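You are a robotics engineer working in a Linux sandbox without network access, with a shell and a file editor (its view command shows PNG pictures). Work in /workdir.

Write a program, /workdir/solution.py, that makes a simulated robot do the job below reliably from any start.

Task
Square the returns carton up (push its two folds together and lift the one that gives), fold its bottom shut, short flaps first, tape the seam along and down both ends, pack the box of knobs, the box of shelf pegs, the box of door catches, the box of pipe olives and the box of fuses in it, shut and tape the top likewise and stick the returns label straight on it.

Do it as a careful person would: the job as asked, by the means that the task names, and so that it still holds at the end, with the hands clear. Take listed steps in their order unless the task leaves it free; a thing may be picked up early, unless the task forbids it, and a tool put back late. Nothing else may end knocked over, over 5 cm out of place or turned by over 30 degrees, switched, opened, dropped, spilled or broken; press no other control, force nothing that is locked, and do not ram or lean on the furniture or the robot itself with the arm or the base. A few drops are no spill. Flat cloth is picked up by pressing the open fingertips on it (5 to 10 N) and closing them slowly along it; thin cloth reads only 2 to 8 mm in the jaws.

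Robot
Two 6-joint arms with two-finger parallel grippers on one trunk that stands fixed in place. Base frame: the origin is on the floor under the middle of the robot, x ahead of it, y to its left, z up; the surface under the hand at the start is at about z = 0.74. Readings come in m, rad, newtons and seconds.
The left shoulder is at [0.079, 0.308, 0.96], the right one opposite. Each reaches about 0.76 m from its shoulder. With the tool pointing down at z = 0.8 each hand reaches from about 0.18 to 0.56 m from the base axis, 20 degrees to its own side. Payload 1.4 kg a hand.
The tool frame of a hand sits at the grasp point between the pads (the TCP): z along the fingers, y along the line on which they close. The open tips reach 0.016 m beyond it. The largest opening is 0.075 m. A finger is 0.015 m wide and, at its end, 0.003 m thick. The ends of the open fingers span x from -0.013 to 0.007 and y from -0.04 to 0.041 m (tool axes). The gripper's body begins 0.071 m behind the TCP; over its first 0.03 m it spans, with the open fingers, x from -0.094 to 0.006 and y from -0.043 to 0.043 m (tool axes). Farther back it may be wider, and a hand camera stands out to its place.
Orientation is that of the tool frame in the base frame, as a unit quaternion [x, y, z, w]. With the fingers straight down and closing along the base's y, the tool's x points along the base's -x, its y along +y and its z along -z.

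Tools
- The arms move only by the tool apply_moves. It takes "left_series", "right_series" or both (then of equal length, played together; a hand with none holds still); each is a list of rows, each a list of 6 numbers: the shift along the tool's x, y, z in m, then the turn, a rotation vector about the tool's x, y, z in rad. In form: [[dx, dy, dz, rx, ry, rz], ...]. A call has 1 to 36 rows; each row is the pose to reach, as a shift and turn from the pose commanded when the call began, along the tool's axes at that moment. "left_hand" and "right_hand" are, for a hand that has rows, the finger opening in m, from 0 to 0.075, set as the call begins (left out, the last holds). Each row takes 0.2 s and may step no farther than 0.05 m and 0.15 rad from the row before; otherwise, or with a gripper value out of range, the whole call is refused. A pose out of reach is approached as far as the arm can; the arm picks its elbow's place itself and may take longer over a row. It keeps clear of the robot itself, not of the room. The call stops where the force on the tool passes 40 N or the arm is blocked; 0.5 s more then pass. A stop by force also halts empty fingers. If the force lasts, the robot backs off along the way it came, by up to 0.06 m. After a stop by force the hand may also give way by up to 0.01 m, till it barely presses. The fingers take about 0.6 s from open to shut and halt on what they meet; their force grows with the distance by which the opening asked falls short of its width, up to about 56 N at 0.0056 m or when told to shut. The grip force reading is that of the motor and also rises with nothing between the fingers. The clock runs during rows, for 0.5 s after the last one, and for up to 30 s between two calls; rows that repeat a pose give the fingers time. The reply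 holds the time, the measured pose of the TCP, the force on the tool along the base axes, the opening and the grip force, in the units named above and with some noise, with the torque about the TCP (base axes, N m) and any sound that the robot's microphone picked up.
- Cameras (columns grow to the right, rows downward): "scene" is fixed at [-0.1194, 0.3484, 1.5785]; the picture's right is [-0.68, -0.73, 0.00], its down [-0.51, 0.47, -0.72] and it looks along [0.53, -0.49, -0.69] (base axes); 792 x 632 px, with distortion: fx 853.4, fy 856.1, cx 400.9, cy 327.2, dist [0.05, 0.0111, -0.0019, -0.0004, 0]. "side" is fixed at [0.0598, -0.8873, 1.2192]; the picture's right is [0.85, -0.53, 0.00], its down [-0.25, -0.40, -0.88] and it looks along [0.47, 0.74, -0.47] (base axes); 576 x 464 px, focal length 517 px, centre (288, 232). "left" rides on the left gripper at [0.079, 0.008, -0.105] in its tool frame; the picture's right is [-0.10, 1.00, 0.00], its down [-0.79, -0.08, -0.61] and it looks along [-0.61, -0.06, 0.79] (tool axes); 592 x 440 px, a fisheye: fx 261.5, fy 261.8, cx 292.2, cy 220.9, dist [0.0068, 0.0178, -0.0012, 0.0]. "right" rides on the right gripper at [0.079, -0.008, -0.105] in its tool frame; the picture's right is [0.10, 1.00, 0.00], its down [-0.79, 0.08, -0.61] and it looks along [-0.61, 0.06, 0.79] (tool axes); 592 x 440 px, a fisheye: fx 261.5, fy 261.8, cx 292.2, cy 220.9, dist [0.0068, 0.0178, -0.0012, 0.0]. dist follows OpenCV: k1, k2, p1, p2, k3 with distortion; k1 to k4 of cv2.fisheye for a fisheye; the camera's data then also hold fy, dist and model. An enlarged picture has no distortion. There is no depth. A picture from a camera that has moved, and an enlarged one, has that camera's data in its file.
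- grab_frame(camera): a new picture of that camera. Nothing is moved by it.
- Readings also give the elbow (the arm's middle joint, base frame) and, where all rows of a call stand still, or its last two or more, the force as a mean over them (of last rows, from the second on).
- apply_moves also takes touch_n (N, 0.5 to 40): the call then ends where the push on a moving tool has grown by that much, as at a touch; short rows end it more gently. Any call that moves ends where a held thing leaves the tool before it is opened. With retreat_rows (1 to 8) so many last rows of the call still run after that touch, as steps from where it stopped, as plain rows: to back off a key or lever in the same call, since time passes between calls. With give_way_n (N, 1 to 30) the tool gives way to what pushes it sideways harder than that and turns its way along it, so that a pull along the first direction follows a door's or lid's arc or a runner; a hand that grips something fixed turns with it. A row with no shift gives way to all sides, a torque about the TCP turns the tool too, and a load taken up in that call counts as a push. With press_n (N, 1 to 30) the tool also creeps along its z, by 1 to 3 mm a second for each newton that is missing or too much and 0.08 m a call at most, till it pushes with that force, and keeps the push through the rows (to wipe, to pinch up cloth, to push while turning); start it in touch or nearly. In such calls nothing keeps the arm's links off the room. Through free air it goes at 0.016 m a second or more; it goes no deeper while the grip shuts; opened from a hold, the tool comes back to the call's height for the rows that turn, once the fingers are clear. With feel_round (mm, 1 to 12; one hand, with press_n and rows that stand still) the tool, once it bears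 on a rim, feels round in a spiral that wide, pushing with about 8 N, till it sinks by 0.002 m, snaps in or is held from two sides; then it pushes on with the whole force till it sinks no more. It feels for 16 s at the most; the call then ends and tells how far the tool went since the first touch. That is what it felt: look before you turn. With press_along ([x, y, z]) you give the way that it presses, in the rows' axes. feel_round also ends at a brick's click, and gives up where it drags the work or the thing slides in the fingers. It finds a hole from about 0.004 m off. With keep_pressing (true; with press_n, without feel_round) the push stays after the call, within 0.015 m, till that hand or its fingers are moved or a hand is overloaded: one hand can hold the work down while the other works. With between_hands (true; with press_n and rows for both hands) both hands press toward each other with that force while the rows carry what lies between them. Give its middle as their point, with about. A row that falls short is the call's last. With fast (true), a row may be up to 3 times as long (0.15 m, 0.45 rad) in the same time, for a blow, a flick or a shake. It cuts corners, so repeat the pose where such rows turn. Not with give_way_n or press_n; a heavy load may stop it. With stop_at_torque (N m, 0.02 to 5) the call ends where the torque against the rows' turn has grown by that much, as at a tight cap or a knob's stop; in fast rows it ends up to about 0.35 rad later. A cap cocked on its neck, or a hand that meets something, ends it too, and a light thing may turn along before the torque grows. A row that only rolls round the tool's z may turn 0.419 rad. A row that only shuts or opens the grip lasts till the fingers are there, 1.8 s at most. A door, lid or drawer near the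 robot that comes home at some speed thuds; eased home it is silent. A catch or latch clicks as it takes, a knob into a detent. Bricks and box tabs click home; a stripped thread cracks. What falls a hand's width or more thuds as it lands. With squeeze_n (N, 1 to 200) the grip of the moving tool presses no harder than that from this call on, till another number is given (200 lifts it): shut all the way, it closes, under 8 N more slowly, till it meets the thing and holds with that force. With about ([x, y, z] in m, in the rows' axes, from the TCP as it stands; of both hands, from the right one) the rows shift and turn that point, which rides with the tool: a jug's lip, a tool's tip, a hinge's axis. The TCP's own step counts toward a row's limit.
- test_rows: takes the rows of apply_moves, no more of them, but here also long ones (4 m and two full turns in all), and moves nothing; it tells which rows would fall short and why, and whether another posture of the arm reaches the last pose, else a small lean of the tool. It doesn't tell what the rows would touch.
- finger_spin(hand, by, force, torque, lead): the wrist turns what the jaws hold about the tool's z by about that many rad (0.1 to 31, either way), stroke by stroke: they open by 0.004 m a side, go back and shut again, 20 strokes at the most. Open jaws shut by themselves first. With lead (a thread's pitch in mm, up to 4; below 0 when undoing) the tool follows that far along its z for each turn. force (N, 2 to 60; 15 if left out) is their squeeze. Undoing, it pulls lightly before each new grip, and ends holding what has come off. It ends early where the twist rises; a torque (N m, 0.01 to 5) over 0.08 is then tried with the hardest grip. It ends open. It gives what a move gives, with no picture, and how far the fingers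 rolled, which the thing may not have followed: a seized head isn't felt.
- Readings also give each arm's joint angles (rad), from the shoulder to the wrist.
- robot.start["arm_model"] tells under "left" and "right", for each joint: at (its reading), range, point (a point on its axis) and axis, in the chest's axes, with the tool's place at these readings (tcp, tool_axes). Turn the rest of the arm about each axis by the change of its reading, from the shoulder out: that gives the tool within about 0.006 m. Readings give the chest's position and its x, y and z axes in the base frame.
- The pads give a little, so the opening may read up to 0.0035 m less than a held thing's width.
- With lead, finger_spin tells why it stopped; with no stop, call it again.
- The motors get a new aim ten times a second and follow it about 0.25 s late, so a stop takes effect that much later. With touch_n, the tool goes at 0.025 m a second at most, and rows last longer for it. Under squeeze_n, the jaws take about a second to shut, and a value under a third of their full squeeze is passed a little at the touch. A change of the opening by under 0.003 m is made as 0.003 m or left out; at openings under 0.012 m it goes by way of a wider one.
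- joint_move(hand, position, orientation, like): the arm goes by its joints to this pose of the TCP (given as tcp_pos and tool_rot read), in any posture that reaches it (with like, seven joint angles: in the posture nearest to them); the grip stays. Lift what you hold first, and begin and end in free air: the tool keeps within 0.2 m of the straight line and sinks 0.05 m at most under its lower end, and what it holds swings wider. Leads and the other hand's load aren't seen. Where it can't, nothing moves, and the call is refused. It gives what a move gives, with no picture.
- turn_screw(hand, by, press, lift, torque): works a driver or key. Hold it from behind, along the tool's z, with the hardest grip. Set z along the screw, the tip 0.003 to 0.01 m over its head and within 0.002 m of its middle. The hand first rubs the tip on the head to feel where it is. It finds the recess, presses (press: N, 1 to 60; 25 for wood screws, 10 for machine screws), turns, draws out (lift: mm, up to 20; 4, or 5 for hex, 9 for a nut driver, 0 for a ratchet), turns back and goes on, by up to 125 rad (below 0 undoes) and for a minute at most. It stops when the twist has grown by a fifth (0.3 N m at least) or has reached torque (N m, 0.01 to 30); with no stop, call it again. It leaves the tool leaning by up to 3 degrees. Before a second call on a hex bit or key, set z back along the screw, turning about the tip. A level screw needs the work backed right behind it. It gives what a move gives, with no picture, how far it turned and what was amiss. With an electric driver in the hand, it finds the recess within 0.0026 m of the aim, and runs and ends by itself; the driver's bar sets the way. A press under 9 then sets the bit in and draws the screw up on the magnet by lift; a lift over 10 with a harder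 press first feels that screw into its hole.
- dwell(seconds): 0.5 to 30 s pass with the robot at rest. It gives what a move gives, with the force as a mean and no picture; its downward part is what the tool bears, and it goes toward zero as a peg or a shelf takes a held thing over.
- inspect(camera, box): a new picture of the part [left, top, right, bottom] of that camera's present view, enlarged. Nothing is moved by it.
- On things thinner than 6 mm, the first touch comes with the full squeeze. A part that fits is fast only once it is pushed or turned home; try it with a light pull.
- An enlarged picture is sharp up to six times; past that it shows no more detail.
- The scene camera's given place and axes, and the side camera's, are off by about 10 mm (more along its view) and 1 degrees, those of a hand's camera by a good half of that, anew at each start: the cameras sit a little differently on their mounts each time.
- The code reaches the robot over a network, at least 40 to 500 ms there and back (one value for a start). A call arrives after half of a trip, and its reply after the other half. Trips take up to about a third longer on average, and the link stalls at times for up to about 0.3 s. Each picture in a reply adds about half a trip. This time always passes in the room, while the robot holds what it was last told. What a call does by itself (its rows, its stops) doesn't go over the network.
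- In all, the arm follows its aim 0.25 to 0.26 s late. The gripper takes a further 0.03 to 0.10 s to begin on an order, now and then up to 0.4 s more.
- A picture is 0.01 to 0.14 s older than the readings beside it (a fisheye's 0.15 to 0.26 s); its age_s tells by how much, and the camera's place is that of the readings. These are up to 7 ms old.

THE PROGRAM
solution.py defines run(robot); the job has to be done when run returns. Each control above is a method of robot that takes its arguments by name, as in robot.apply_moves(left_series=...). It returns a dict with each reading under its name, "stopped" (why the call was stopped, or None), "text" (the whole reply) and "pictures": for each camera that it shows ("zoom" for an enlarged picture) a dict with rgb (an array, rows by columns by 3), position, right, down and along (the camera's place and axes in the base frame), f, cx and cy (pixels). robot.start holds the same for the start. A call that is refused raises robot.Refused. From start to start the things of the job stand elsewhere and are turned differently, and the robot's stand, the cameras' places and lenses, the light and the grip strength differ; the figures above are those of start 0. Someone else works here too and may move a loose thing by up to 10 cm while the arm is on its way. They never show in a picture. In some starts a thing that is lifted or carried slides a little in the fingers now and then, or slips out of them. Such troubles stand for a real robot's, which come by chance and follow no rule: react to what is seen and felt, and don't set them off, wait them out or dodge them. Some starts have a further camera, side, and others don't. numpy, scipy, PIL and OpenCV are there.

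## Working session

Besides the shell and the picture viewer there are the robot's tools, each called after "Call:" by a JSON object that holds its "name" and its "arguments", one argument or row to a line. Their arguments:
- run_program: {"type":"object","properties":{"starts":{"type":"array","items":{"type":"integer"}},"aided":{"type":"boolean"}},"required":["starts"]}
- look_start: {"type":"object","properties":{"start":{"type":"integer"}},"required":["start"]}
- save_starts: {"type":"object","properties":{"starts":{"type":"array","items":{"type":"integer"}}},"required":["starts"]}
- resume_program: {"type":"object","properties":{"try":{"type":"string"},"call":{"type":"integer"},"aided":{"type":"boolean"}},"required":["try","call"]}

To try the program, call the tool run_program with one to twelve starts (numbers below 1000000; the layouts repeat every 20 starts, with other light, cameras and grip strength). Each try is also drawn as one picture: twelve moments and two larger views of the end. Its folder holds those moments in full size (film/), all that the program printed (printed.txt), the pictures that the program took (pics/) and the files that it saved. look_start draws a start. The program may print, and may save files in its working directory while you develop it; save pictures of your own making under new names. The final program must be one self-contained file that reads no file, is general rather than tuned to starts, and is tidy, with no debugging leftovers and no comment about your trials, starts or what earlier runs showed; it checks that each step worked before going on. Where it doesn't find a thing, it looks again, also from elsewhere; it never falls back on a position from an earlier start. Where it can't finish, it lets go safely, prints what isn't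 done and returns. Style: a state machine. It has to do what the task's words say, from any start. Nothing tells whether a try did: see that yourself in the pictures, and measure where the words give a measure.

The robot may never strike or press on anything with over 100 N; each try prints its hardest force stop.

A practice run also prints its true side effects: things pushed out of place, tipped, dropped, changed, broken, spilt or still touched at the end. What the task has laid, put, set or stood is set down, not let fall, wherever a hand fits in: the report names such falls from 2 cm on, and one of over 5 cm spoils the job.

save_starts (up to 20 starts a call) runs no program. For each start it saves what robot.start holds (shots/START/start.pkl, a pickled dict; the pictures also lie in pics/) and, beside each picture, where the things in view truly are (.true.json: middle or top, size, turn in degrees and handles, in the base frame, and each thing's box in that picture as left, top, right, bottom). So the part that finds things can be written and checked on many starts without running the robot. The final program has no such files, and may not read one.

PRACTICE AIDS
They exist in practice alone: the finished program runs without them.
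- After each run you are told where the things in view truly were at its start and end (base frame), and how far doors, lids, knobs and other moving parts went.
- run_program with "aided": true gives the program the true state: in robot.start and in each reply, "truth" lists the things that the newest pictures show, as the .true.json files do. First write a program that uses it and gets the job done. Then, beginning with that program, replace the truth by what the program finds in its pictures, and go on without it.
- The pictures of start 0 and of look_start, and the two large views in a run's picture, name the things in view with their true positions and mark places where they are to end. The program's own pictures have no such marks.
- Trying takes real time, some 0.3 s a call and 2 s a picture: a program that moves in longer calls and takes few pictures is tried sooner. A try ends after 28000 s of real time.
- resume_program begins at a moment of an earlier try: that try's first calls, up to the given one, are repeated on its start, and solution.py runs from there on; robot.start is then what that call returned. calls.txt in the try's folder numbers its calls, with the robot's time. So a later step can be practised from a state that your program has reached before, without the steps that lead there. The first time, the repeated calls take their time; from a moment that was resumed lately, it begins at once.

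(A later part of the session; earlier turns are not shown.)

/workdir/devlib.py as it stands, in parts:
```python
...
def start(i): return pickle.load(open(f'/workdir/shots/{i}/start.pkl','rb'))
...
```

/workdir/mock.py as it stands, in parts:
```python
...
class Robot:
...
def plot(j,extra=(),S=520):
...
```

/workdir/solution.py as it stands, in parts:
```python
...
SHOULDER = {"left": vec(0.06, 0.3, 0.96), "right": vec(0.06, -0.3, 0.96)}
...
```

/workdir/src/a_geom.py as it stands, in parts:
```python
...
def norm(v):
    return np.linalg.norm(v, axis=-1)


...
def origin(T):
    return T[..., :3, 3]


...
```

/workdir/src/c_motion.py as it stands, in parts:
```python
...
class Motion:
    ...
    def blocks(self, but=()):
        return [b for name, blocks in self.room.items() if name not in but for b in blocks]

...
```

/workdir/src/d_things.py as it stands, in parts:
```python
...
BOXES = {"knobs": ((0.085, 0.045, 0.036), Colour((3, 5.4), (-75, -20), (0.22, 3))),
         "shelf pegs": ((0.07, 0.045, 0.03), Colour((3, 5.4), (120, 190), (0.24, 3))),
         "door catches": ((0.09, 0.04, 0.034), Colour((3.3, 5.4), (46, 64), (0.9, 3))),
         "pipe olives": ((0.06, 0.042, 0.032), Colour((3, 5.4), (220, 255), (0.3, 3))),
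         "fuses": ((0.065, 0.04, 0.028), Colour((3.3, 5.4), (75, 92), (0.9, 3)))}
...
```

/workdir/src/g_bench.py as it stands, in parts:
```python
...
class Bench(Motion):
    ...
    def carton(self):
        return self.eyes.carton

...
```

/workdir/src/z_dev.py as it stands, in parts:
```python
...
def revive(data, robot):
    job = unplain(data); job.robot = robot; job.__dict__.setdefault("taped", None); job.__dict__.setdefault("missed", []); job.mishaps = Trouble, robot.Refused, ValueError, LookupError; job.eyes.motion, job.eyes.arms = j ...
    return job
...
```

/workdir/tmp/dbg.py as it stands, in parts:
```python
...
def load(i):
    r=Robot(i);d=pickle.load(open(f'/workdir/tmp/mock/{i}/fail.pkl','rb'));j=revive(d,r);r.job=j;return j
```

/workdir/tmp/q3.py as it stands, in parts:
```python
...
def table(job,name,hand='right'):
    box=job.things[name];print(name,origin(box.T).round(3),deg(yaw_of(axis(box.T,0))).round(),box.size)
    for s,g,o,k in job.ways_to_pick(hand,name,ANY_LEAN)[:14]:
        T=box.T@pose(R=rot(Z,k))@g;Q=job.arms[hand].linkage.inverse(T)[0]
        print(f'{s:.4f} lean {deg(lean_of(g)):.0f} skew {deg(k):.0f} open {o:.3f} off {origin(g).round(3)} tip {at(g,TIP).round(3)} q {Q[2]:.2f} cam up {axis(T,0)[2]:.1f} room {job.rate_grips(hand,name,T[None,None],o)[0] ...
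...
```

View /workdir/tmp/a.png

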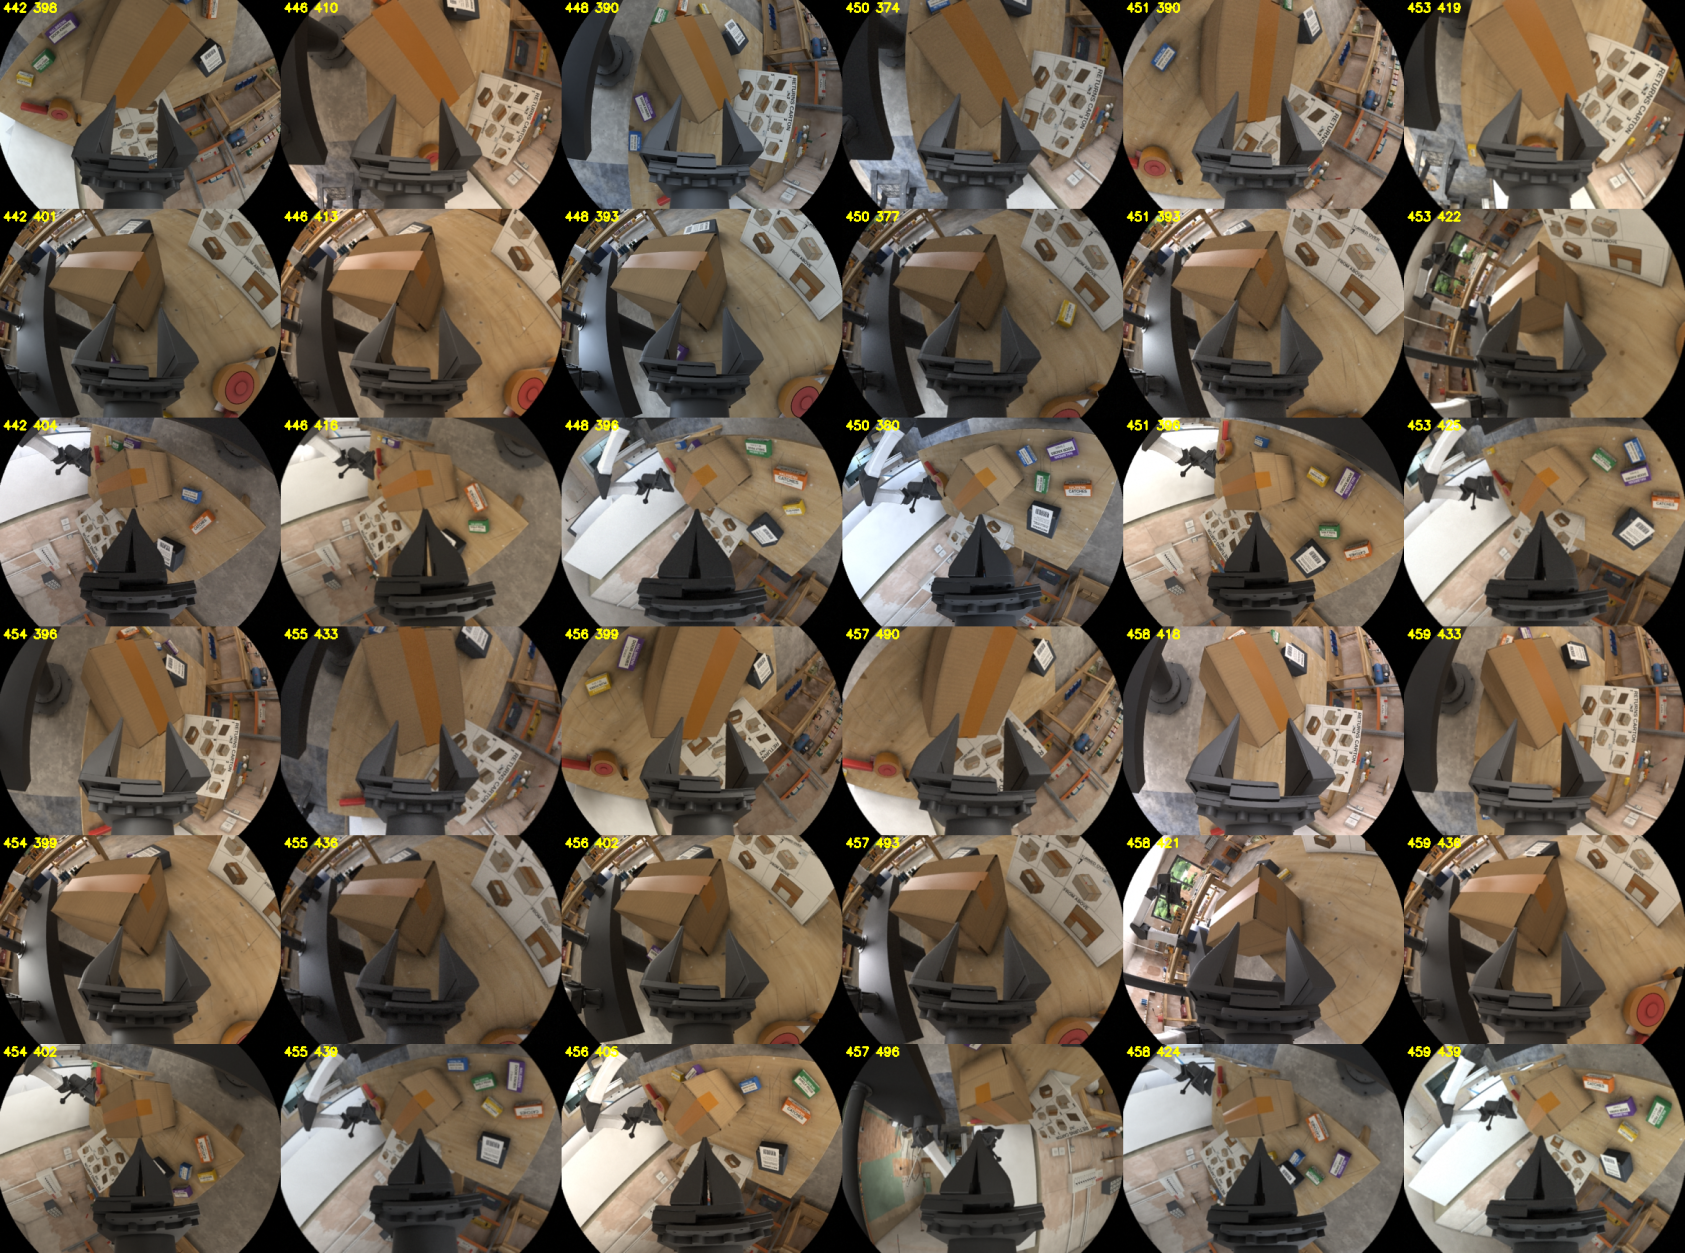

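```bash
cd /workdir; ./py tmp/tapes.py 089 1 0 12 >/dev/null
```

```text
(no output)
```

View /workdir/tmp/a.png

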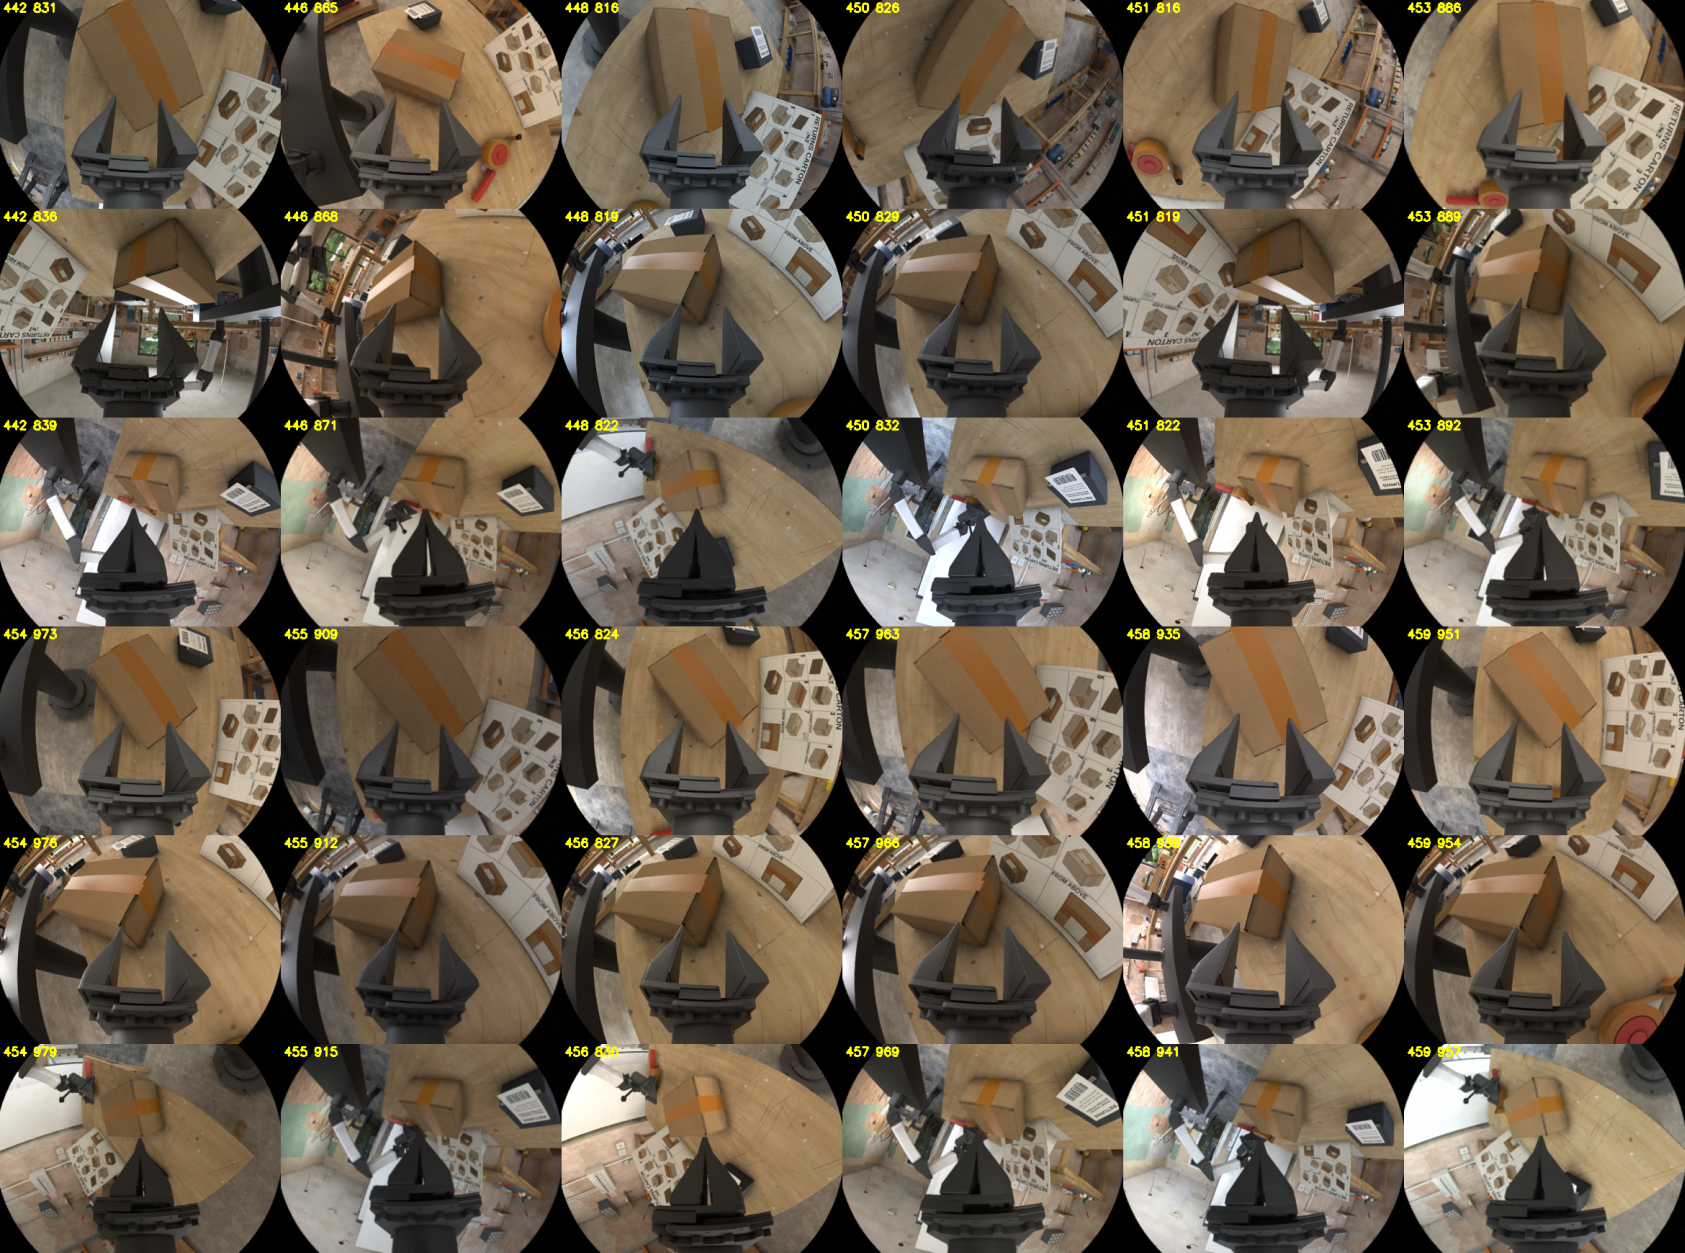

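```bash
cd /workdir; cat mock.py | head -150; cat tmp/dbg.py
```

```text
"""Planning dry run with fake vision: python3 mock.py START... (uses src/)"""
import sys,os,glob,time,traceback
sys.path.insert(0,'/workdir')
import devlib as D
exec(''.join(open(f).read() for f in sorted(glob.glob('/workdir/src/*.py'))))
LEFT=[.33,.23,.31,.33,.28,.32,.27,.39,.29,.37,.32,.42,.22,.37,.28,.32,.32,.40,.33,.32]
class Refused(Exception): pass
class Robot:
    Refused=Refused
    def __init__(s,i): s.start=D.start(i);s._n=1;s.t=0;s.pics=0
    def test_rows(s,**k): return {}
    def dwell(s,seconds): s.t+=seconds
    def apply_moves(s,**k):
        n=max(len(k.get(h+'_series',[])) for h in HANDS);assert 0<n<=36;s._n+=1;s.t+=0.2*n+0.8
        for h in HANDS:
            if h+'_hand' in k:
                w=k[h+'_hand'];assert 0<=w<=0.075;s.job.arms[h].width=w if w>0 else s.job.between
        return {'stopped':None,'time_s':s.t}
class Mock(Job):
    between=0.0004
    def read(s,r):
        s.reply=r
        for a in s.arms.values():
            a.readings=(a.meant+a.linkage.give*a.sent)/(1+a.linkage.give)
            spare=np.minimum(a.meant-JOINT_LOW,JOINT_HIGH-a.meant).min()
            if spare<0.0: note('!!! limit',a.hand,a.meant.round(2))
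        s.heard+=['snap','rip']
        return r
    def move(s,paths,*a,**k):
        for h,p in paths.items():
            P=p.poses if isinstance(p,Path) else np.reshape(p,(-1,4,4));m=s.arms[h].linkage.inverse(P)[1].min()
            if m<0.0: note('!!! REACH',h,round(m,2),traceback.extract_stack()[-2].name,traceback.extract_stack()[-2].lineno)
        return Job.move(s,paths,*a,**k)
    def trace(s,*a): pass
    def show(s,*a): pass
    def checkpoint(s):
        note(f'=== {s.state.name} t={s.robot.t:.0f} calls {s.robot._n} pics {s.robot.pics} cpu {time.time()-s.t0:.0f}');return s.state.name in STOP
    def survey(s):
        T=D.truth(s.i);c=T['returns carton'];R=rot(Z,rad(c['yaw']))@rot(X,SHUT)
        s.eyes.expect(Carton(pose(vec(*c['centre'][:2],0.7436)+R@heading(FLAT)*0.085,R),FLAT),np.zeros(15))
        g=GUNS[s.i];front=g['table'][0][0];left=LEFT[s.i]
        s.table=(front,0.9),(left-1.18,left)
        s.room['card']=g['card'] or [block(lying(front+0.45,-0.38,TABLE,0)@pose(R=rot(Y,rad(12)))@pose((0.1,0,0.16)),0.2,0.46,0.36)]
        for n in BOXES:
            t=T['box of '+n];s.enter(n,Box(n).placed(lying(*t['centre'],rad(t['yaw']))))
        t=T['returns label'];s.enter(LABEL,Label().placed(lying(*t['centre'],rad(t['yaw']+90))))
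        s.enter(GUN,Gun().placed(g['gun']));s.robot.t+=45;s.robot.pics+=18
        if s.mix: s.shuffle()
        rng=np.random.default_rng(s.i+int(os.environ.get('SEED',0))*100)
        for h in HANDS:
            C=arm_covariance(h)
            if 'SEED' in os.environ: E=pickle.load(open('/workdir/tmp/errors.pkl','rb'));s.eyes.errors[SPAN[h]]=rng.multivariate_normal(E.mean(0),1.7*np.cov(E.T));note('errors',h,(s.eyes.errors[SPAN[h]][[0,8,9,10]]*(1000,57,57,57)).round(1))
            else: s.eyes.errors[SPAN[h]]+=C[0]/C[0,0]*float(os.environ.get('SHIFT',0))
        s.eyes.correct_arms()
    def shuffle(s):
        """another layout: things of other layouts, jittered"""
        rng=np.random.default_rng(s.mix*100+s.i);front=s.table[0][0];y0=D.truth(s.i)['returns carton']['centre'][1]
        for n in [*BOXES,LABEL]: del s.room[n]
        def jit(T,d,a): return shifted(T@pose(R=rot(Z,rad(a)*rng.uniform(-1,1))),vec(*rng.uniform(-d,d,2),0))
        def far(p): return min(norm((p-S)[:2]) for S in SHOULDER.values())
        T=s.carton.T;p=origin(T);R=rot(Z,rad(8)*rng.uniform(-1,1))
        s.eyes.expect(Carton(pose(p+vec(*rng.uniform(-.02,.02,2),0),R@T[:3,:3]),FLAT),np.zeros(15));s.room['carton']=s.carton.blocks()
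        for _ in range(50):
            g=jit(GUNS[s.i]['gun'],0.03,10)
            if s.room_at(s.things[GUN],g[None],[GUN])[0]>0.015: s.enter(GUN,Gun().placed(g));break
        for n in [LABEL,*BOXES]:
            for k in range(2000):
                j=rng.integers(20);T=D.truth(j);t=T['returns label' if n==LABEL else 'box of '+n]
                p=np.array(t['centre'])+0.6*vec(front-GUNS[j]['table'][0][0],y0-T['returns carton']['centre'][1],0)
                P=jit(lying(*p,rad(t['yaw']+90)),0.025,12 if n==LABEL else 180)
                if s.room_at(s.things[n],P[None],[n])[0]>0.022 and far(origin(P))<(0.67 if n==LABEL else 0.69): break
            else: print('no place',n)
            s.enter(n,s.things[n].placed(P))
        cv2.imwrite('start.png',plot(s))
    def watch(s,hands=HANDS,sure=None): s.robot.pics+=3
    def confirm(s,n,h): s.robot.pics+=3;return True
    def grasp(s,hand,name,grip,*a,**k):
        s.between=np.abs(axis(grip,1))@(2*s.things[name].bounds()[0][1]);Job.grasp(s,hand,name,grip,*a,**k);s.between=0.0004
    def pinch(s,h): s.between=0.003;Job.pinch(s,h);s.between=0.0004
    def check_packed(s,n): s.look_inside.__func__ and s.face('right',corners(s.things[n].placed(s.carton.T@s.packed[n]).blocks())[1::2],Z,0.97);s.robot.pics+=1
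    def hanging(s): pass
    def give_up(s): print("gave up")
    def gauge_gun(s): s.robot.pics+=3
    def check_tape(s):
        for h,p,n in(('right',vec(0,0,LID),Z),('right',vec(END,0,0.03),X),('left',vec(-END,0,0.03),-X)): s.face(h,at(s.carton.T,p)[None],along(s.carton.T,n),0.7)
        return True
    def check_label(s,side): pass
    def gauge_label(s):
        s.face("right", at(s.label_place(s.label_plan[1]), vec((-0.03, 0.01, 0.05), 0, 0.06)), Z, 0.92);s.arms['left'].let_go()
        e=origin(s.arms['right'].goal@HAND_CAMERA)-origin(s.label_place(s.label_plan[1]));note('  label eye',norm(e).round(2),unit(e)[2].round(2));return pose()
    def back_off(s):
        tb=traceback.extract_tb(sys.exc_info()[2]);print(' > '.join(f.name for f in tb[1:]));pickle.dump(plain(s),open('fail.pkl','wb'))
        s.tries[s.state]=99
GUNS=pickle.load(open('/workdir/tmp/guns.pkl','rb'))
TRIES=4
def main():
    global STOP
    STOP=os.environ.get('STOP','').split()
    for i in map(int,sys.argv[1:]):
        os.makedirs(f'/workdir/tmp/mock/{i}',exist_ok=True);os.chdir(f'/workdir/tmp/mock/{i}');os.system('rm -f trace.txt fail.pkl')
        r=Robot(i%20);j=Mock(r);r.job=j;j.i=i%20;j.mix=i//20;j.t0=time.time();print(i,end=' ')
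        try: j.run()
        except Exception: print(traceback.format_exc()[-600:])
        import resource;print('   mem',resource.getrusage(0).ru_maxrss//1000) if i%10==9 else 0;sys.stdout.flush()

def plot(j,extra=(),S=520):
    im=np.full((int(.75*S),int(1.0*S),3),255,np.uint8)
    def px(P): return np.stack([(0.45-P[...,1])*S,(0.85-P[...,0])*S],-1).round().astype(np.int32)
    def poly(b,c,fill=False):
        h=cv2.convexHull(px(corners([b])))
        cv2.fillConvexPoly(im,h,c) if fill else cv2.polylines(im,[h],True,c,1,cv2.LINE_AA)
    (f,_),(r,l)=j.table;poly(block(pose(((f+.9)/2,(r+l)/2,0)),.9-f,l-r,1),(225,240,250),True)
    for h in HANDS: cv2.circle(im,tuple(px(SHOULDER[h]).tolist()),int(.48*S),(170,170,170),1)
    col={'knobs':(160,0,130),'shelf pegs':(0,150,0),'door catches':(0,120,255),'pipe olives':(220,80,0),'fuses':(0,200,220)}
    for n,B in j.room.items():
        if n in FIXTURES: continue
        for b in B: poly(b,col.get(n,(80,80,80)),n in col)
    for b,c in extra: poly(b,c)
    cv2.putText(im,str(j.i),(5,20),0,.7,(0,0,0),2);return im
if __name__=='__main__': main()
import sys,os
sys.path.insert(0,'/workdir')
import mock as M
from mock import *
os.chdir('/workdir/tmp/mock/s')
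def load(i):
    r=Robot(i);d=pickle.load(open(f'/workdir/tmp/mock/{i}/fail.pkl','rb'));j=revive(d,r);r.job=j;return j
```

```bash
cd /workdir; cat src/i_boxes.py
```

```text
# ----------------------------------------------------------------------------
# The small boxes: out of the way first, into the carton later.
# ----------------------------------------------------------------------------
ANY_LEAN, UPRIGHT = rad([0, 15, 28, 37, 44, 50, 55]), rad([0, 6, 12])
BITE = 0.018

# Three boxes go side by side and two on top of them, all in the middle of the carton, where the short
# flaps don't reach. For each: its place across the carton, the box under it, and the hand's lean off the wall.
STOWAGE = {"knobs": (0.052, None, rad(17)), "shelf pegs": (0.0, None, rad(4)), "door catches": (-0.054, None, rad(-15)),
           "pipe olives": (0.044, "knobs", rad(7)), "fuses": (-0.046, "door catches", rad(-8))}


def box_grips(box, leans, lengthwise=False, skews=(0,), stretch=(0,)):
    """Tool poses in a box's frame, the skews that they are taken with, how unsure they are, and the opening for them.
    A stretched grip takes the box nearer to its top and to the end that faces the hand."""
    yaw, lean, roll, skew, stretch = choices(vec(0, math.pi) + lengthwise * SHUT, leans, (0, math.pi), skews, stretch)
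    keep = (((lean > 0) | (roll == 0)) & ((lean > 0.7) | (stretch == 0)))[:, 0]
    corner = (box.size[int(lengthwise)] * np.cos(skew) - box.size[1 - lengthwise] * np.abs(np.sin(skew))) / 2
    back = np.minimum(stretch, 1) * (corner - 0.011) + 0.015 * np.maximum(stretch - 1, 0)
    p = times(box.size[2] / 2 - BITE + 0.006 * np.minimum(stretch, 1) + TIP[2] * np.cos(lean), Z) - times(back, heading(yaw))
    unsure = lean + 3 * np.abs(skew) + 3 * lengthwise + 60 * back + 4 * np.maximum(stretch - 1, 0)
    return pose(p, aimed(yaw, lean, roll))[keep], skew[keep], unsure[keep, 0], min(OPEN, box.size[1 - lengthwise] + 0.026)


def lean_of(T):  # DEV
    return np.arccos(np.clip(-T[..., 2, 2], -1, 1))  # DEV


class Boxing(Surveying):
    def rate_grips(self, hand, name, poses, opening, but=(), solid=()):
        """How well a hand can come down on a box in each of some poses."""
        return self.rate(hand, chained(hovering(poses, 0.06), poses), opening, ("table", name, *but),
                         [*solid, *self.load()], touched=self.room["table"])

    def ways_to_pick(self, hand, name, leans, plain=False):
        """The best few ways for a hand to take a box, as (score, grip, opening, skew)."""
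        box, ways = self.things[name], []
        for lengthwise in (False, True)[:1 if plain or box.size[0] > 0.066 else 2]:
            grips, skews, unsure, opening = box_grips(box, leans, lengthwise, rad([0, -12, 12] + [-24, 24] * (not lengthwise)),
                                                      np.linspace(0, 2, 5))
            room = self.rate_grips(hand, name, box.T @ pose(R=rot(Z, skews)) @ grips, opening)
            score = np.minimum(room, 0.012) - 0.003 * unsure - 0.008 * self.misses(name, grips[:, 0]) + self.whim(len(room))
            ways += [(score[k], grips[k, 0], opening, skews[k, 0]) for k in np.flatnonzero(room > 0.001)]
        return sorted(ways, key=lambda way: -way[0])

    def out_of_reach(self, name):
        return not any(self.ways_to_pick(hand, name, ANY_LEAN) for hand in HANDS)

    def reach_of(self, hand, name, places, leans, **room):
        """How well a hand could take a box from each of some places."""
        grips, *_, opening = box_grips(self.things[name], leans)
        poses = (places[:, None, None] @ grips).reshape(-1, 1, 4, 4)
        return self.rate_grips(hand, name, poses, opening, **room).reshape(len(places), len(grips)).max(1)

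    def spots(self, name, margin, but, also=()):
        """Free places on the table for a box."""
        box, ((front, _), (right, left)) = self.things[name], self.table
        x, y, yaw = choices(np.arange(front + 0.03, 0.7, 0.02), np.arange(max(right + 0.06, -0.86), left, 0.02), rad(np.arange(0, 180, 30)))
        places = lying(x, y, origin(box.T)[2], yaw)[:, 0]
        gun = [(T, half + 0.04) for T, half in self.room[GUN]]
        places = places[self.room_at(box, places, but, [*also, *gun]) > margin]
        return np.random.default_rng(0).permutation(places)[:900]

    def ranks(self, name, places, **room):
        """For a box at each of some places: 3 if the right hand can take it upright, 2 if it can by leaning,
        1 if only the left hand can, else 0."""
        ranks = np.zeros(len(places))
        for rank, hand, leans in ((3, "right", UPRIGHT[:2]), (2, "right", ANY_LEAN[1:]), (1, "left", ANY_LEAN)):
            left = np.flatnonzero(ranks == 0)
            ranks[left[self.reach_of(hand, name, places[left], leans, **room) > 0.006]] = rank
        return ranks

    def plan_shuttle(self, name, places, worth):
        """The best way to take a box to one of some places with one hand, as (score, hand, way, place)."""
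        places, worth = places[worth > 0], worth[worth > 0] - 0.01 * gap(places[worth > 0], self.things[name].T)[0]
        places, worth = np.concatenate([places, places @ pose(R=rot(Z, math.pi))]), np.tile(worth, 2)
        plans = [(-1, None, None, None)]
        for hand in HANDS * bool(len(places)):
            for way in self.ways_to_pick(hand, name, ANY_LEAN)[:8]:
                room = self.rate_grips(hand, name, (places @ way[1])[:, None], way[2])
                score = np.where(room > 0.003, 3 * way[0] + np.minimum(room, 0.015) + worth + 0.2, -1)
                plans.append((score.max(), hand, way, places[np.argmax(score)]))
        return max(plans, key=lambda plan: plan[0])

    def shuttle(self, name, plan):
        _, hand, (_, grip, opening, skew), place = plan
        note(f"  shuttle {name} by {hand} lean {deg(lean_of(grip)):.0f} skew {deg(skew):.0f} to", origin(place).round(3), deg(yaw_of(axis(place, 0))).round())  # DEV
        self.pick(hand, name, grip, opening, skew)
        self.put(hand, place, opening)

    def sweep(self, name):
        """Pushes a box that neither hand can take toward one of the shoulders, with the flat of the closed fingers."""
        box, plans = self.things[name], []
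        turn, lean, side, far = (v[:, 0] for v in choices(rad(np.arange(-30, 31, 5)), rad([45, 52, 59, 65, 70]), (1, -1), (0.03, 0.06, 0.09)))
        for hand in HANDS:
            yaw = yaw_of(origin(box.T) - SHOULDER[hand]) + turn
            push = times(side, heading(yaw + SHUT))
            places = shifted(box.T @ pose(R=rot(Z, wrap(yaw - yaw_of(axis(box.T, 0)), SHUT))), times(far, push))
            R, ahead = axes(aimed(yaw, lean)[..., 2], x=push), 0.008 * heading(yaw) + (0.017 - box.size[2] / 2) * Z
            start, end = (tip_at(origin(T) + ahead - times(np.abs(along(inv(T), push)) @ box.size / 2 + off, push), R)
                          for T, off in ((box.T, 0.02), (places, 0.007)))
            poses = np.stack([raised(start, 0.055), start, end, raised(shifted(end, -0.015 * push), 0.055)], 1)
            room = self.rate(hand, poses, but=("table", name), touched=self.room["table"])
            free = (self.room_at(box, places, [name]) > 0.015) & (self.room_at(box, between(box.T, places, 0.5), [name]) > 0.008)
            gain = np.subtract(*(np.min([norm(origin(T) - shoulder) for shoulder in SHOULDER.values()], 0) for T in (box.T, places)))
            score = np.where(free & (room > 0.002) & (gain > 0.003), gain + 2 * np.minimum(room, 0.008) + self.whim(len(room)), -1)
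            plans.append((score.max(), hand, poses[np.argmax(score)], places[np.argmax(score)]))
        _, hand, poses, place = plans[best(np.array([plan[0] for plan in plans]), f"reach the {name}")]
        note("  sweep", name, hand, origin(box.T).round(3), origin(place).round(3), axis(poses[0], 2).round(2))  # DEV
        self.approach(hand, poses, 0)
        if not self.confirm(name, hand):
            raise Moved(f"the {name} isn't where it was thought to be")
        poses = shifted(poses, origin(self.things[name].T) - origin(box.T))
        self.move({hand: poses[:2]}, speed=0.07)
        self.settle(hand)
        self.move({hand: poses[2]}, speed=0.04, hold=1)
        self.move({hand: poses[3]}, hold=1)
        self.enter(name, box.placed(place))
        self.confirm(name, hand)

    def loose_boxes(self):
        return [name for name in BOXES if name in self.room]

    def make_room(self, zone, opened, but=()):
        """Moves the boxes out of some blocks, to where they can be taken while the open carton stands as given."""
        def in_the_way(name):
            later = self.ranks(name, self.things[name].T[None], but=["carton", *BOXES], solid=solid)
            return off_blocks(spread(self.room[name]), zone).min() < 0.004 or not later[0]

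        solid, stuck = [block(opened.T, LENGTH + 0.04, WIDTH + 0.04, 2 * (HINGE[1] + FLAP))], []
        for _ in range(3 * len(BOXES)):
            waiting = [name for name in self.loose_boxes() if name not in but and in_the_way(name)]
            if not waiting:
                return
            for margin, name in [(margin, name) for margin in (0.028, 0.016, 0.009) for name in waiting]:
                places = self.spots(name, margin, [name], zone)
                ranks = self.ranks(name, places, but=["carton"], solid=solid)
                plan = self.plan_shuttle(name, places, 0.01 * ranks)
                if plan[0] > 0:
                    self.shuttle(name, plan)
                    break
            else:
                far = [name for name in stuck if name in waiting and self.out_of_reach(name)]
                if far:
                    self.sweep(far[0])
                stuck, zone = waiting, zone + [block(self.things[name].T, 0.28, 0.28, 0.2) for name in waiting]
        raise Trouble(f"there is no way to move the {waiting[0]} aside")

    def slot(self, name):
        """Where a box is to lie, in the carton's frame, with room for a finger between it and its neighbour."""
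        (across, under, _), size = STOWAGE[name], self.things[name].size
        beside = [origin(T)[1] - (self.things[other].size[1] + size[1]) / 2 - 0.009
                  for other, T in self.packed.items() if not under and STOWAGE[other][0] > across]
        floor = BOARD / 2 - HINGE[0] + (self.things[under].size[2] if under else 0)
        return pose((0, max(min([across, *beside]), across - 0.005), floor + size[2] / 2))

    def load(self):
        """The blocks of the boxes that are in the carton."""
        return [block(self.carton.T @ T, *self.things[name].size) for name, T in self.packed.items()]

    def lowering(self, name, grip, aside=False):
        """Rows of tool poses from over the flaps down to a box's place, and how awkward each row is.
        Aside, the fingers keep farther off the box that went in before."""
        size, slot = self.things[name].size, self.slot(name)
        across, lean = origin(slot)[1] - 0.005 * aside, STOWAGE[name][2] - rad(4) * aside
        half, pitch, outward = choices((0, math.pi), rad(np.linspace(-12, 12, 7)), rad([0, 8, 15]))
        sink = vec(0, 0.27, 0.55, 0.8, 1)
        lift = (size[1] * abs(math.sin(lean)) + size[0] * np.abs(np.sin(pitch))) / 2
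        top = HINGE[1] + FLAP + size[2] / 2 + 0.022
        p = vec(0, np.interp(sink, (0, 0.55, 1), (0.3, 0.6, 1)) * across, top + sink * (origin(slot)[2] + lift - top))
        leans = lean * np.interp(sink, (0, 0.55, 1), (0, 0.45, 1)) + outward * np.interp(sink, (0, 0.55), (1, 0))
        return self.carton.T @ pose(p, rot(X, leans) @ rot(Y, pitch) @ rot(Z, half)) @ grip, (np.abs(pitch) + 0.2 * outward)[:, 0]

    def plan_packing(self, name, ways):
        """The best of some ways to take a box such that the right hand can set it in the carton, or None."""
        plans = []
        for way in ways[:16]:
            poses, awkward = self.lowering(name, way[1])
            room = self.rate("right", poses, self.things[name].size[1], gripped=self.carton.blocks(), but=["carton"])
            score = np.where(room > -0.008, way[0] + np.minimum(room, 0.005) - 0.03 * awkward + 0.1, -1)
            plans.append((score.max(), way, int(np.argmax(score)), room[np.argmax(score)]))
        plan = max(plans, key=lambda plan: plan[0], default=(-1,))
        note("  packing", name, round(plan[0], 4), plan[2:])  # DEV
        return plan[1:3] if plan[0] > 0 else None

    def relay(self, name):
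        """Brings a box to where the right hand can take it upright, or at least take it at all."""
        places = self.spots(name, 0.025, [name], [(T, half + 0.02) for T, half in self.room["carton"]])
        ranks = self.ranks(name, places)
        near = norm(origin(places) - SHOULDER["right"])
        within_reach = bool(self.ways_to_pick("right", name, ANY_LEAN))
        plan = self.plan_shuttle(name, places, (ranks > 1 + within_reach) * (0.03 * ranks - 0.05 * np.abs(near - 0.46)))
        if plan[0] > 0:
            self.shuttle(name, plan)
        else:
            self.make_room([block(self.things[name].T, 0.28, 0.28, 0.2)], self.carton, [name])
            if self.out_of_reach(name):
                self.sweep(name)

    def sink(self, T):
        """Lowers the right hand to a pose, and tells how far it stays above it."""
        self.move({"right": raised(T, -0.003)}, speed=0.04, hold=1)
        return origin(self.arms["right"].now)[2] - origin(T)[2]

    def pack(self, name):
        """Sets one box in its place in the carton. If a finger lands on the box beside it, it tries a little farther off."""
        for relays in range(4):
            plan = self.plan_packing(name, self.ways_to_pick("right", name, UPRIGHT, plain=True))
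            lies = inv(self.carton.T) @ self.things[name].T
            if self.over_carton(name) and (plan is None or gap(lies, self.slot(name))[0] < 0.015):
                del self.room[name]
                self.packed[name] = lies
                return
            if plan is not None:
                break
            if relays == 3:
                raise Trouble(f"the right hand can't pack the {name}")
            self.relay(name)
        (_, grip, opening, skew), k = plan
        self.pick("right", name, grip, opening, skew)
        grip = self.holding["right"][1]
        self.approach("right", self.lowering(name, grip)[0][k], margin=0.018)
        self.confirm_carton()
        self.check_hold("right")
        poses, width = self.lowering(name, grip)[0][k], self.things[name].size[1]
        self.move({"right": chained(poses[:-1], between(poses[-2], poses[-1], 0.35))})
        self.settle("right")
        short = self.sink(poses[-1])
        if short > 0.009:
            poses = self.lowering(name, grip, aside=True)[0][k]
            self.move({"right": raised(poses[-1], short + 0.008)}, speed=0.04, hold=1)
            short = self.sink(poses[-1])
        note(f"  {name} short by {short:.4f}")  # DEV
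        if short > 0.016:
            self.move({"right": poses[::-1]})
            raise Trouble(f"the {name} has met something in the carton")
        if short > 0.003:
            self.move({"right": Path(poses[[-1] * 3], times(vec(-4, -4, -1), Z))}, speed=0.04)
        self.release("right", self.carton.T @ self.slot(name), width + 0.007)
        del self.room[name]
        self.packed[name] = self.slot(name)
        self.move({"right": chained(backed(poses[-1], 0.025), poses[-3::-1])})
        self.check_packed(name)

    def look_inside(self, box):
        """A view of the place in the carton where a box should lie, and what may hide it there."""
        self.face("right", corners(box.blocks())[1::2], Z, 0.97)
        return [self.eyes.take("right")], [*self.carton.blocks(), *self.load()]

    def check_packed(self, name):
        """Sees how a box has come to lie in the carton."""
        box = self.things[name].placed(self.carton.T @ self.packed.pop(name))
        views, hiding = self.look_inside(box)
        fit = self.eyes.refine(box, views, doubt(0.005, 0.08, 0.003, 0.03), hiding, starts=(16, 1))
        self.show(f"packed {name}", views, fit)  # DEV
        self.packed[name] = inv(self.carton.T) @ (fit.thing.T if fit.share > 0.4 else box.T)
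        if fit.share < 0.15:
            self.find(name)

    def over_carton(self, name, margin=0.0):
        x, y, _ = at(inv(self.carton.T), origin(self.things[name].T))
        return max(abs(x) - LENGTH / 2, abs(y) - WIDTH / 2) < margin

    def find(self, name):
        """A box that isn't seen, and was last over the open carton, has gone into it."""
        try:
            super().find(name)
            self.packed.pop(name, None)
        except Trouble:
            if name not in BOXES or self.state is not State.PACK or not self.over_carton(name, 0.03):
                raise
            del self.room[name]
            self.packed.setdefault(name, self.slot(name))
```

```bash
cd /workdir; cat > tmp/f7.py <<'E'
import sys;sys.path.insert(0,'/workdir/tmp')
from dbg import *
def load2(i):
    r=Robot(i%20);d=pickle.load(open(f'/workdir/tmp/mock/{i}/fail.pkl','rb'));j=revive(d,r);r.job=j;return j
if __name__=='__main__':
    ims=[]
    for i in map(int,sys.argv[1:]):
        j=load2(i);a=cv2.imread(f'/workdir/tmp/mock/{i}/start.png');b=plot(j,[(x,(0,0,255)) for x in j.carton.blocks()]);cv2.putText(a,str(i),(60,20),0,.7,(0,0,255),2)
        ims.append(np.vstack([a,b]))
        print(i,j.state.name,'front',round(j.table[0][0],3),{n:(origin(j.things[n].T)[:2].round(3).tolist(),[round(float(norm((origin(j.things[n].T)-S)[:2])),3) for S in SHOULDER.values()]) for n in BOXES if n in j.room and min(norm((origin(j.things[n].T)-S)[:2]) for S in SHOULDER.values())>0.55})
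    cv2.imwrite('/workdir/tmp/a.png',cv2.resize(np.hstack(ims),None,fx=.77,fy=.77,interpolation=cv2.INTER_AREA))
E
./py tmp/f7.py 22 33 68 108; for i in 22 33 68 108; do echo == $i; grep -v "^ *\(move\|travel\)" tmp/mock/$i/trace.txt | tail -8 | cut -c1-200; done
```

```text
22 CLEAR front 0.275 {'fuses': ([0.656, -0.011], [0.672, 0.662])}
33 CLEAR front 0.225 {'pipe olives': ([0.628, 0.058], [0.618, 0.672])}
68 CLEAR front 0.275 {'fuses': ([0.697, 0.044], [0.687, 0.724])}
108 CLEAR front 0.275 {'pipe olives': ([0.68, 0.056], [0.666, 0.715])}
== 22
errors right [-8.7 -1.7 -0.8  3.1]
=== CLEAR t=45 calls 1 pics 18 cpu 0
site [ 0.425 -0.15   0.74 ] -50.0 0.0
site [ 0.46  -0.155  0.74 ] -52.0 0.0
  shuttle knobs by left lean 0 skew 0 to [0.345 0.05  0.758] 60.0
  shuttle pipe olives by right lean 28 skew 0 to [ 0.305 -0.27   0.756] 90.0
  plan reach the fuses: -1.0000 (0 of 2)
!!! TROUBLE CLEAR the arms can't reach the fuses
== 33
errors right [-7.8 -1.2  0.  -2.2]
=== CLEAR t=45 calls 1 pics 18 cpu 0
site [ 0.425 -0.15   0.74 ] -50.0 0.0
site [ 0.46  -0.155  0.74 ] -52.0 0.0
  shuttle knobs by left lean 0 skew 0 to [0.295 0.03  0.758] 30.0
  shuttle fuses by left lean 37 skew 0 to [0.255 0.11  0.754] -90.0
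  plan reach the pipe olives: -1.0000 (0 of 2)
!!! TROUBLE CLEAR the arms can't reach the pipe olives
== 68
errors left [-11.6  -3.1   1.3   7.7]
errors right [-9.3 -2.1  2.6 -2.6]
=== CLEAR t=45 calls 1 pics 18 cpu 0
site [ 0.425 -0.15   0.74 ] -50.0 0.0
site [ 0.46  -0.155  0.74 ] -52.0 0.0
  shuttle pipe olives by right lean 15 skew 0 to [ 0.305 -0.27   0.756] 90.0
  plan reach the fuses: -1.0000 (0 of 2)
!!! TROUBLE CLEAR the arms can't reach the fuses
== 108
errors left [-11.6  -3.1   1.3   7.7]
errors right [-9.3 -2.1  2.6 -2.6]
=== CLEAR t=45 calls 1 pics 18 cpu 0
site [ 0.425 -0.15   0.74 ] -50.0 0.0
site [ 0.46  -0.155  0.74 ] -52.0 0.0
  shuttle fuses by right lean 37 skew -12 to [ 0.325 -0.29   0.754] -60.0
  plan reach the pipe olives: -1.0000 (0 of 2)
!!! TROUBLE CLEAR the arms can't reach the pipe olives
```

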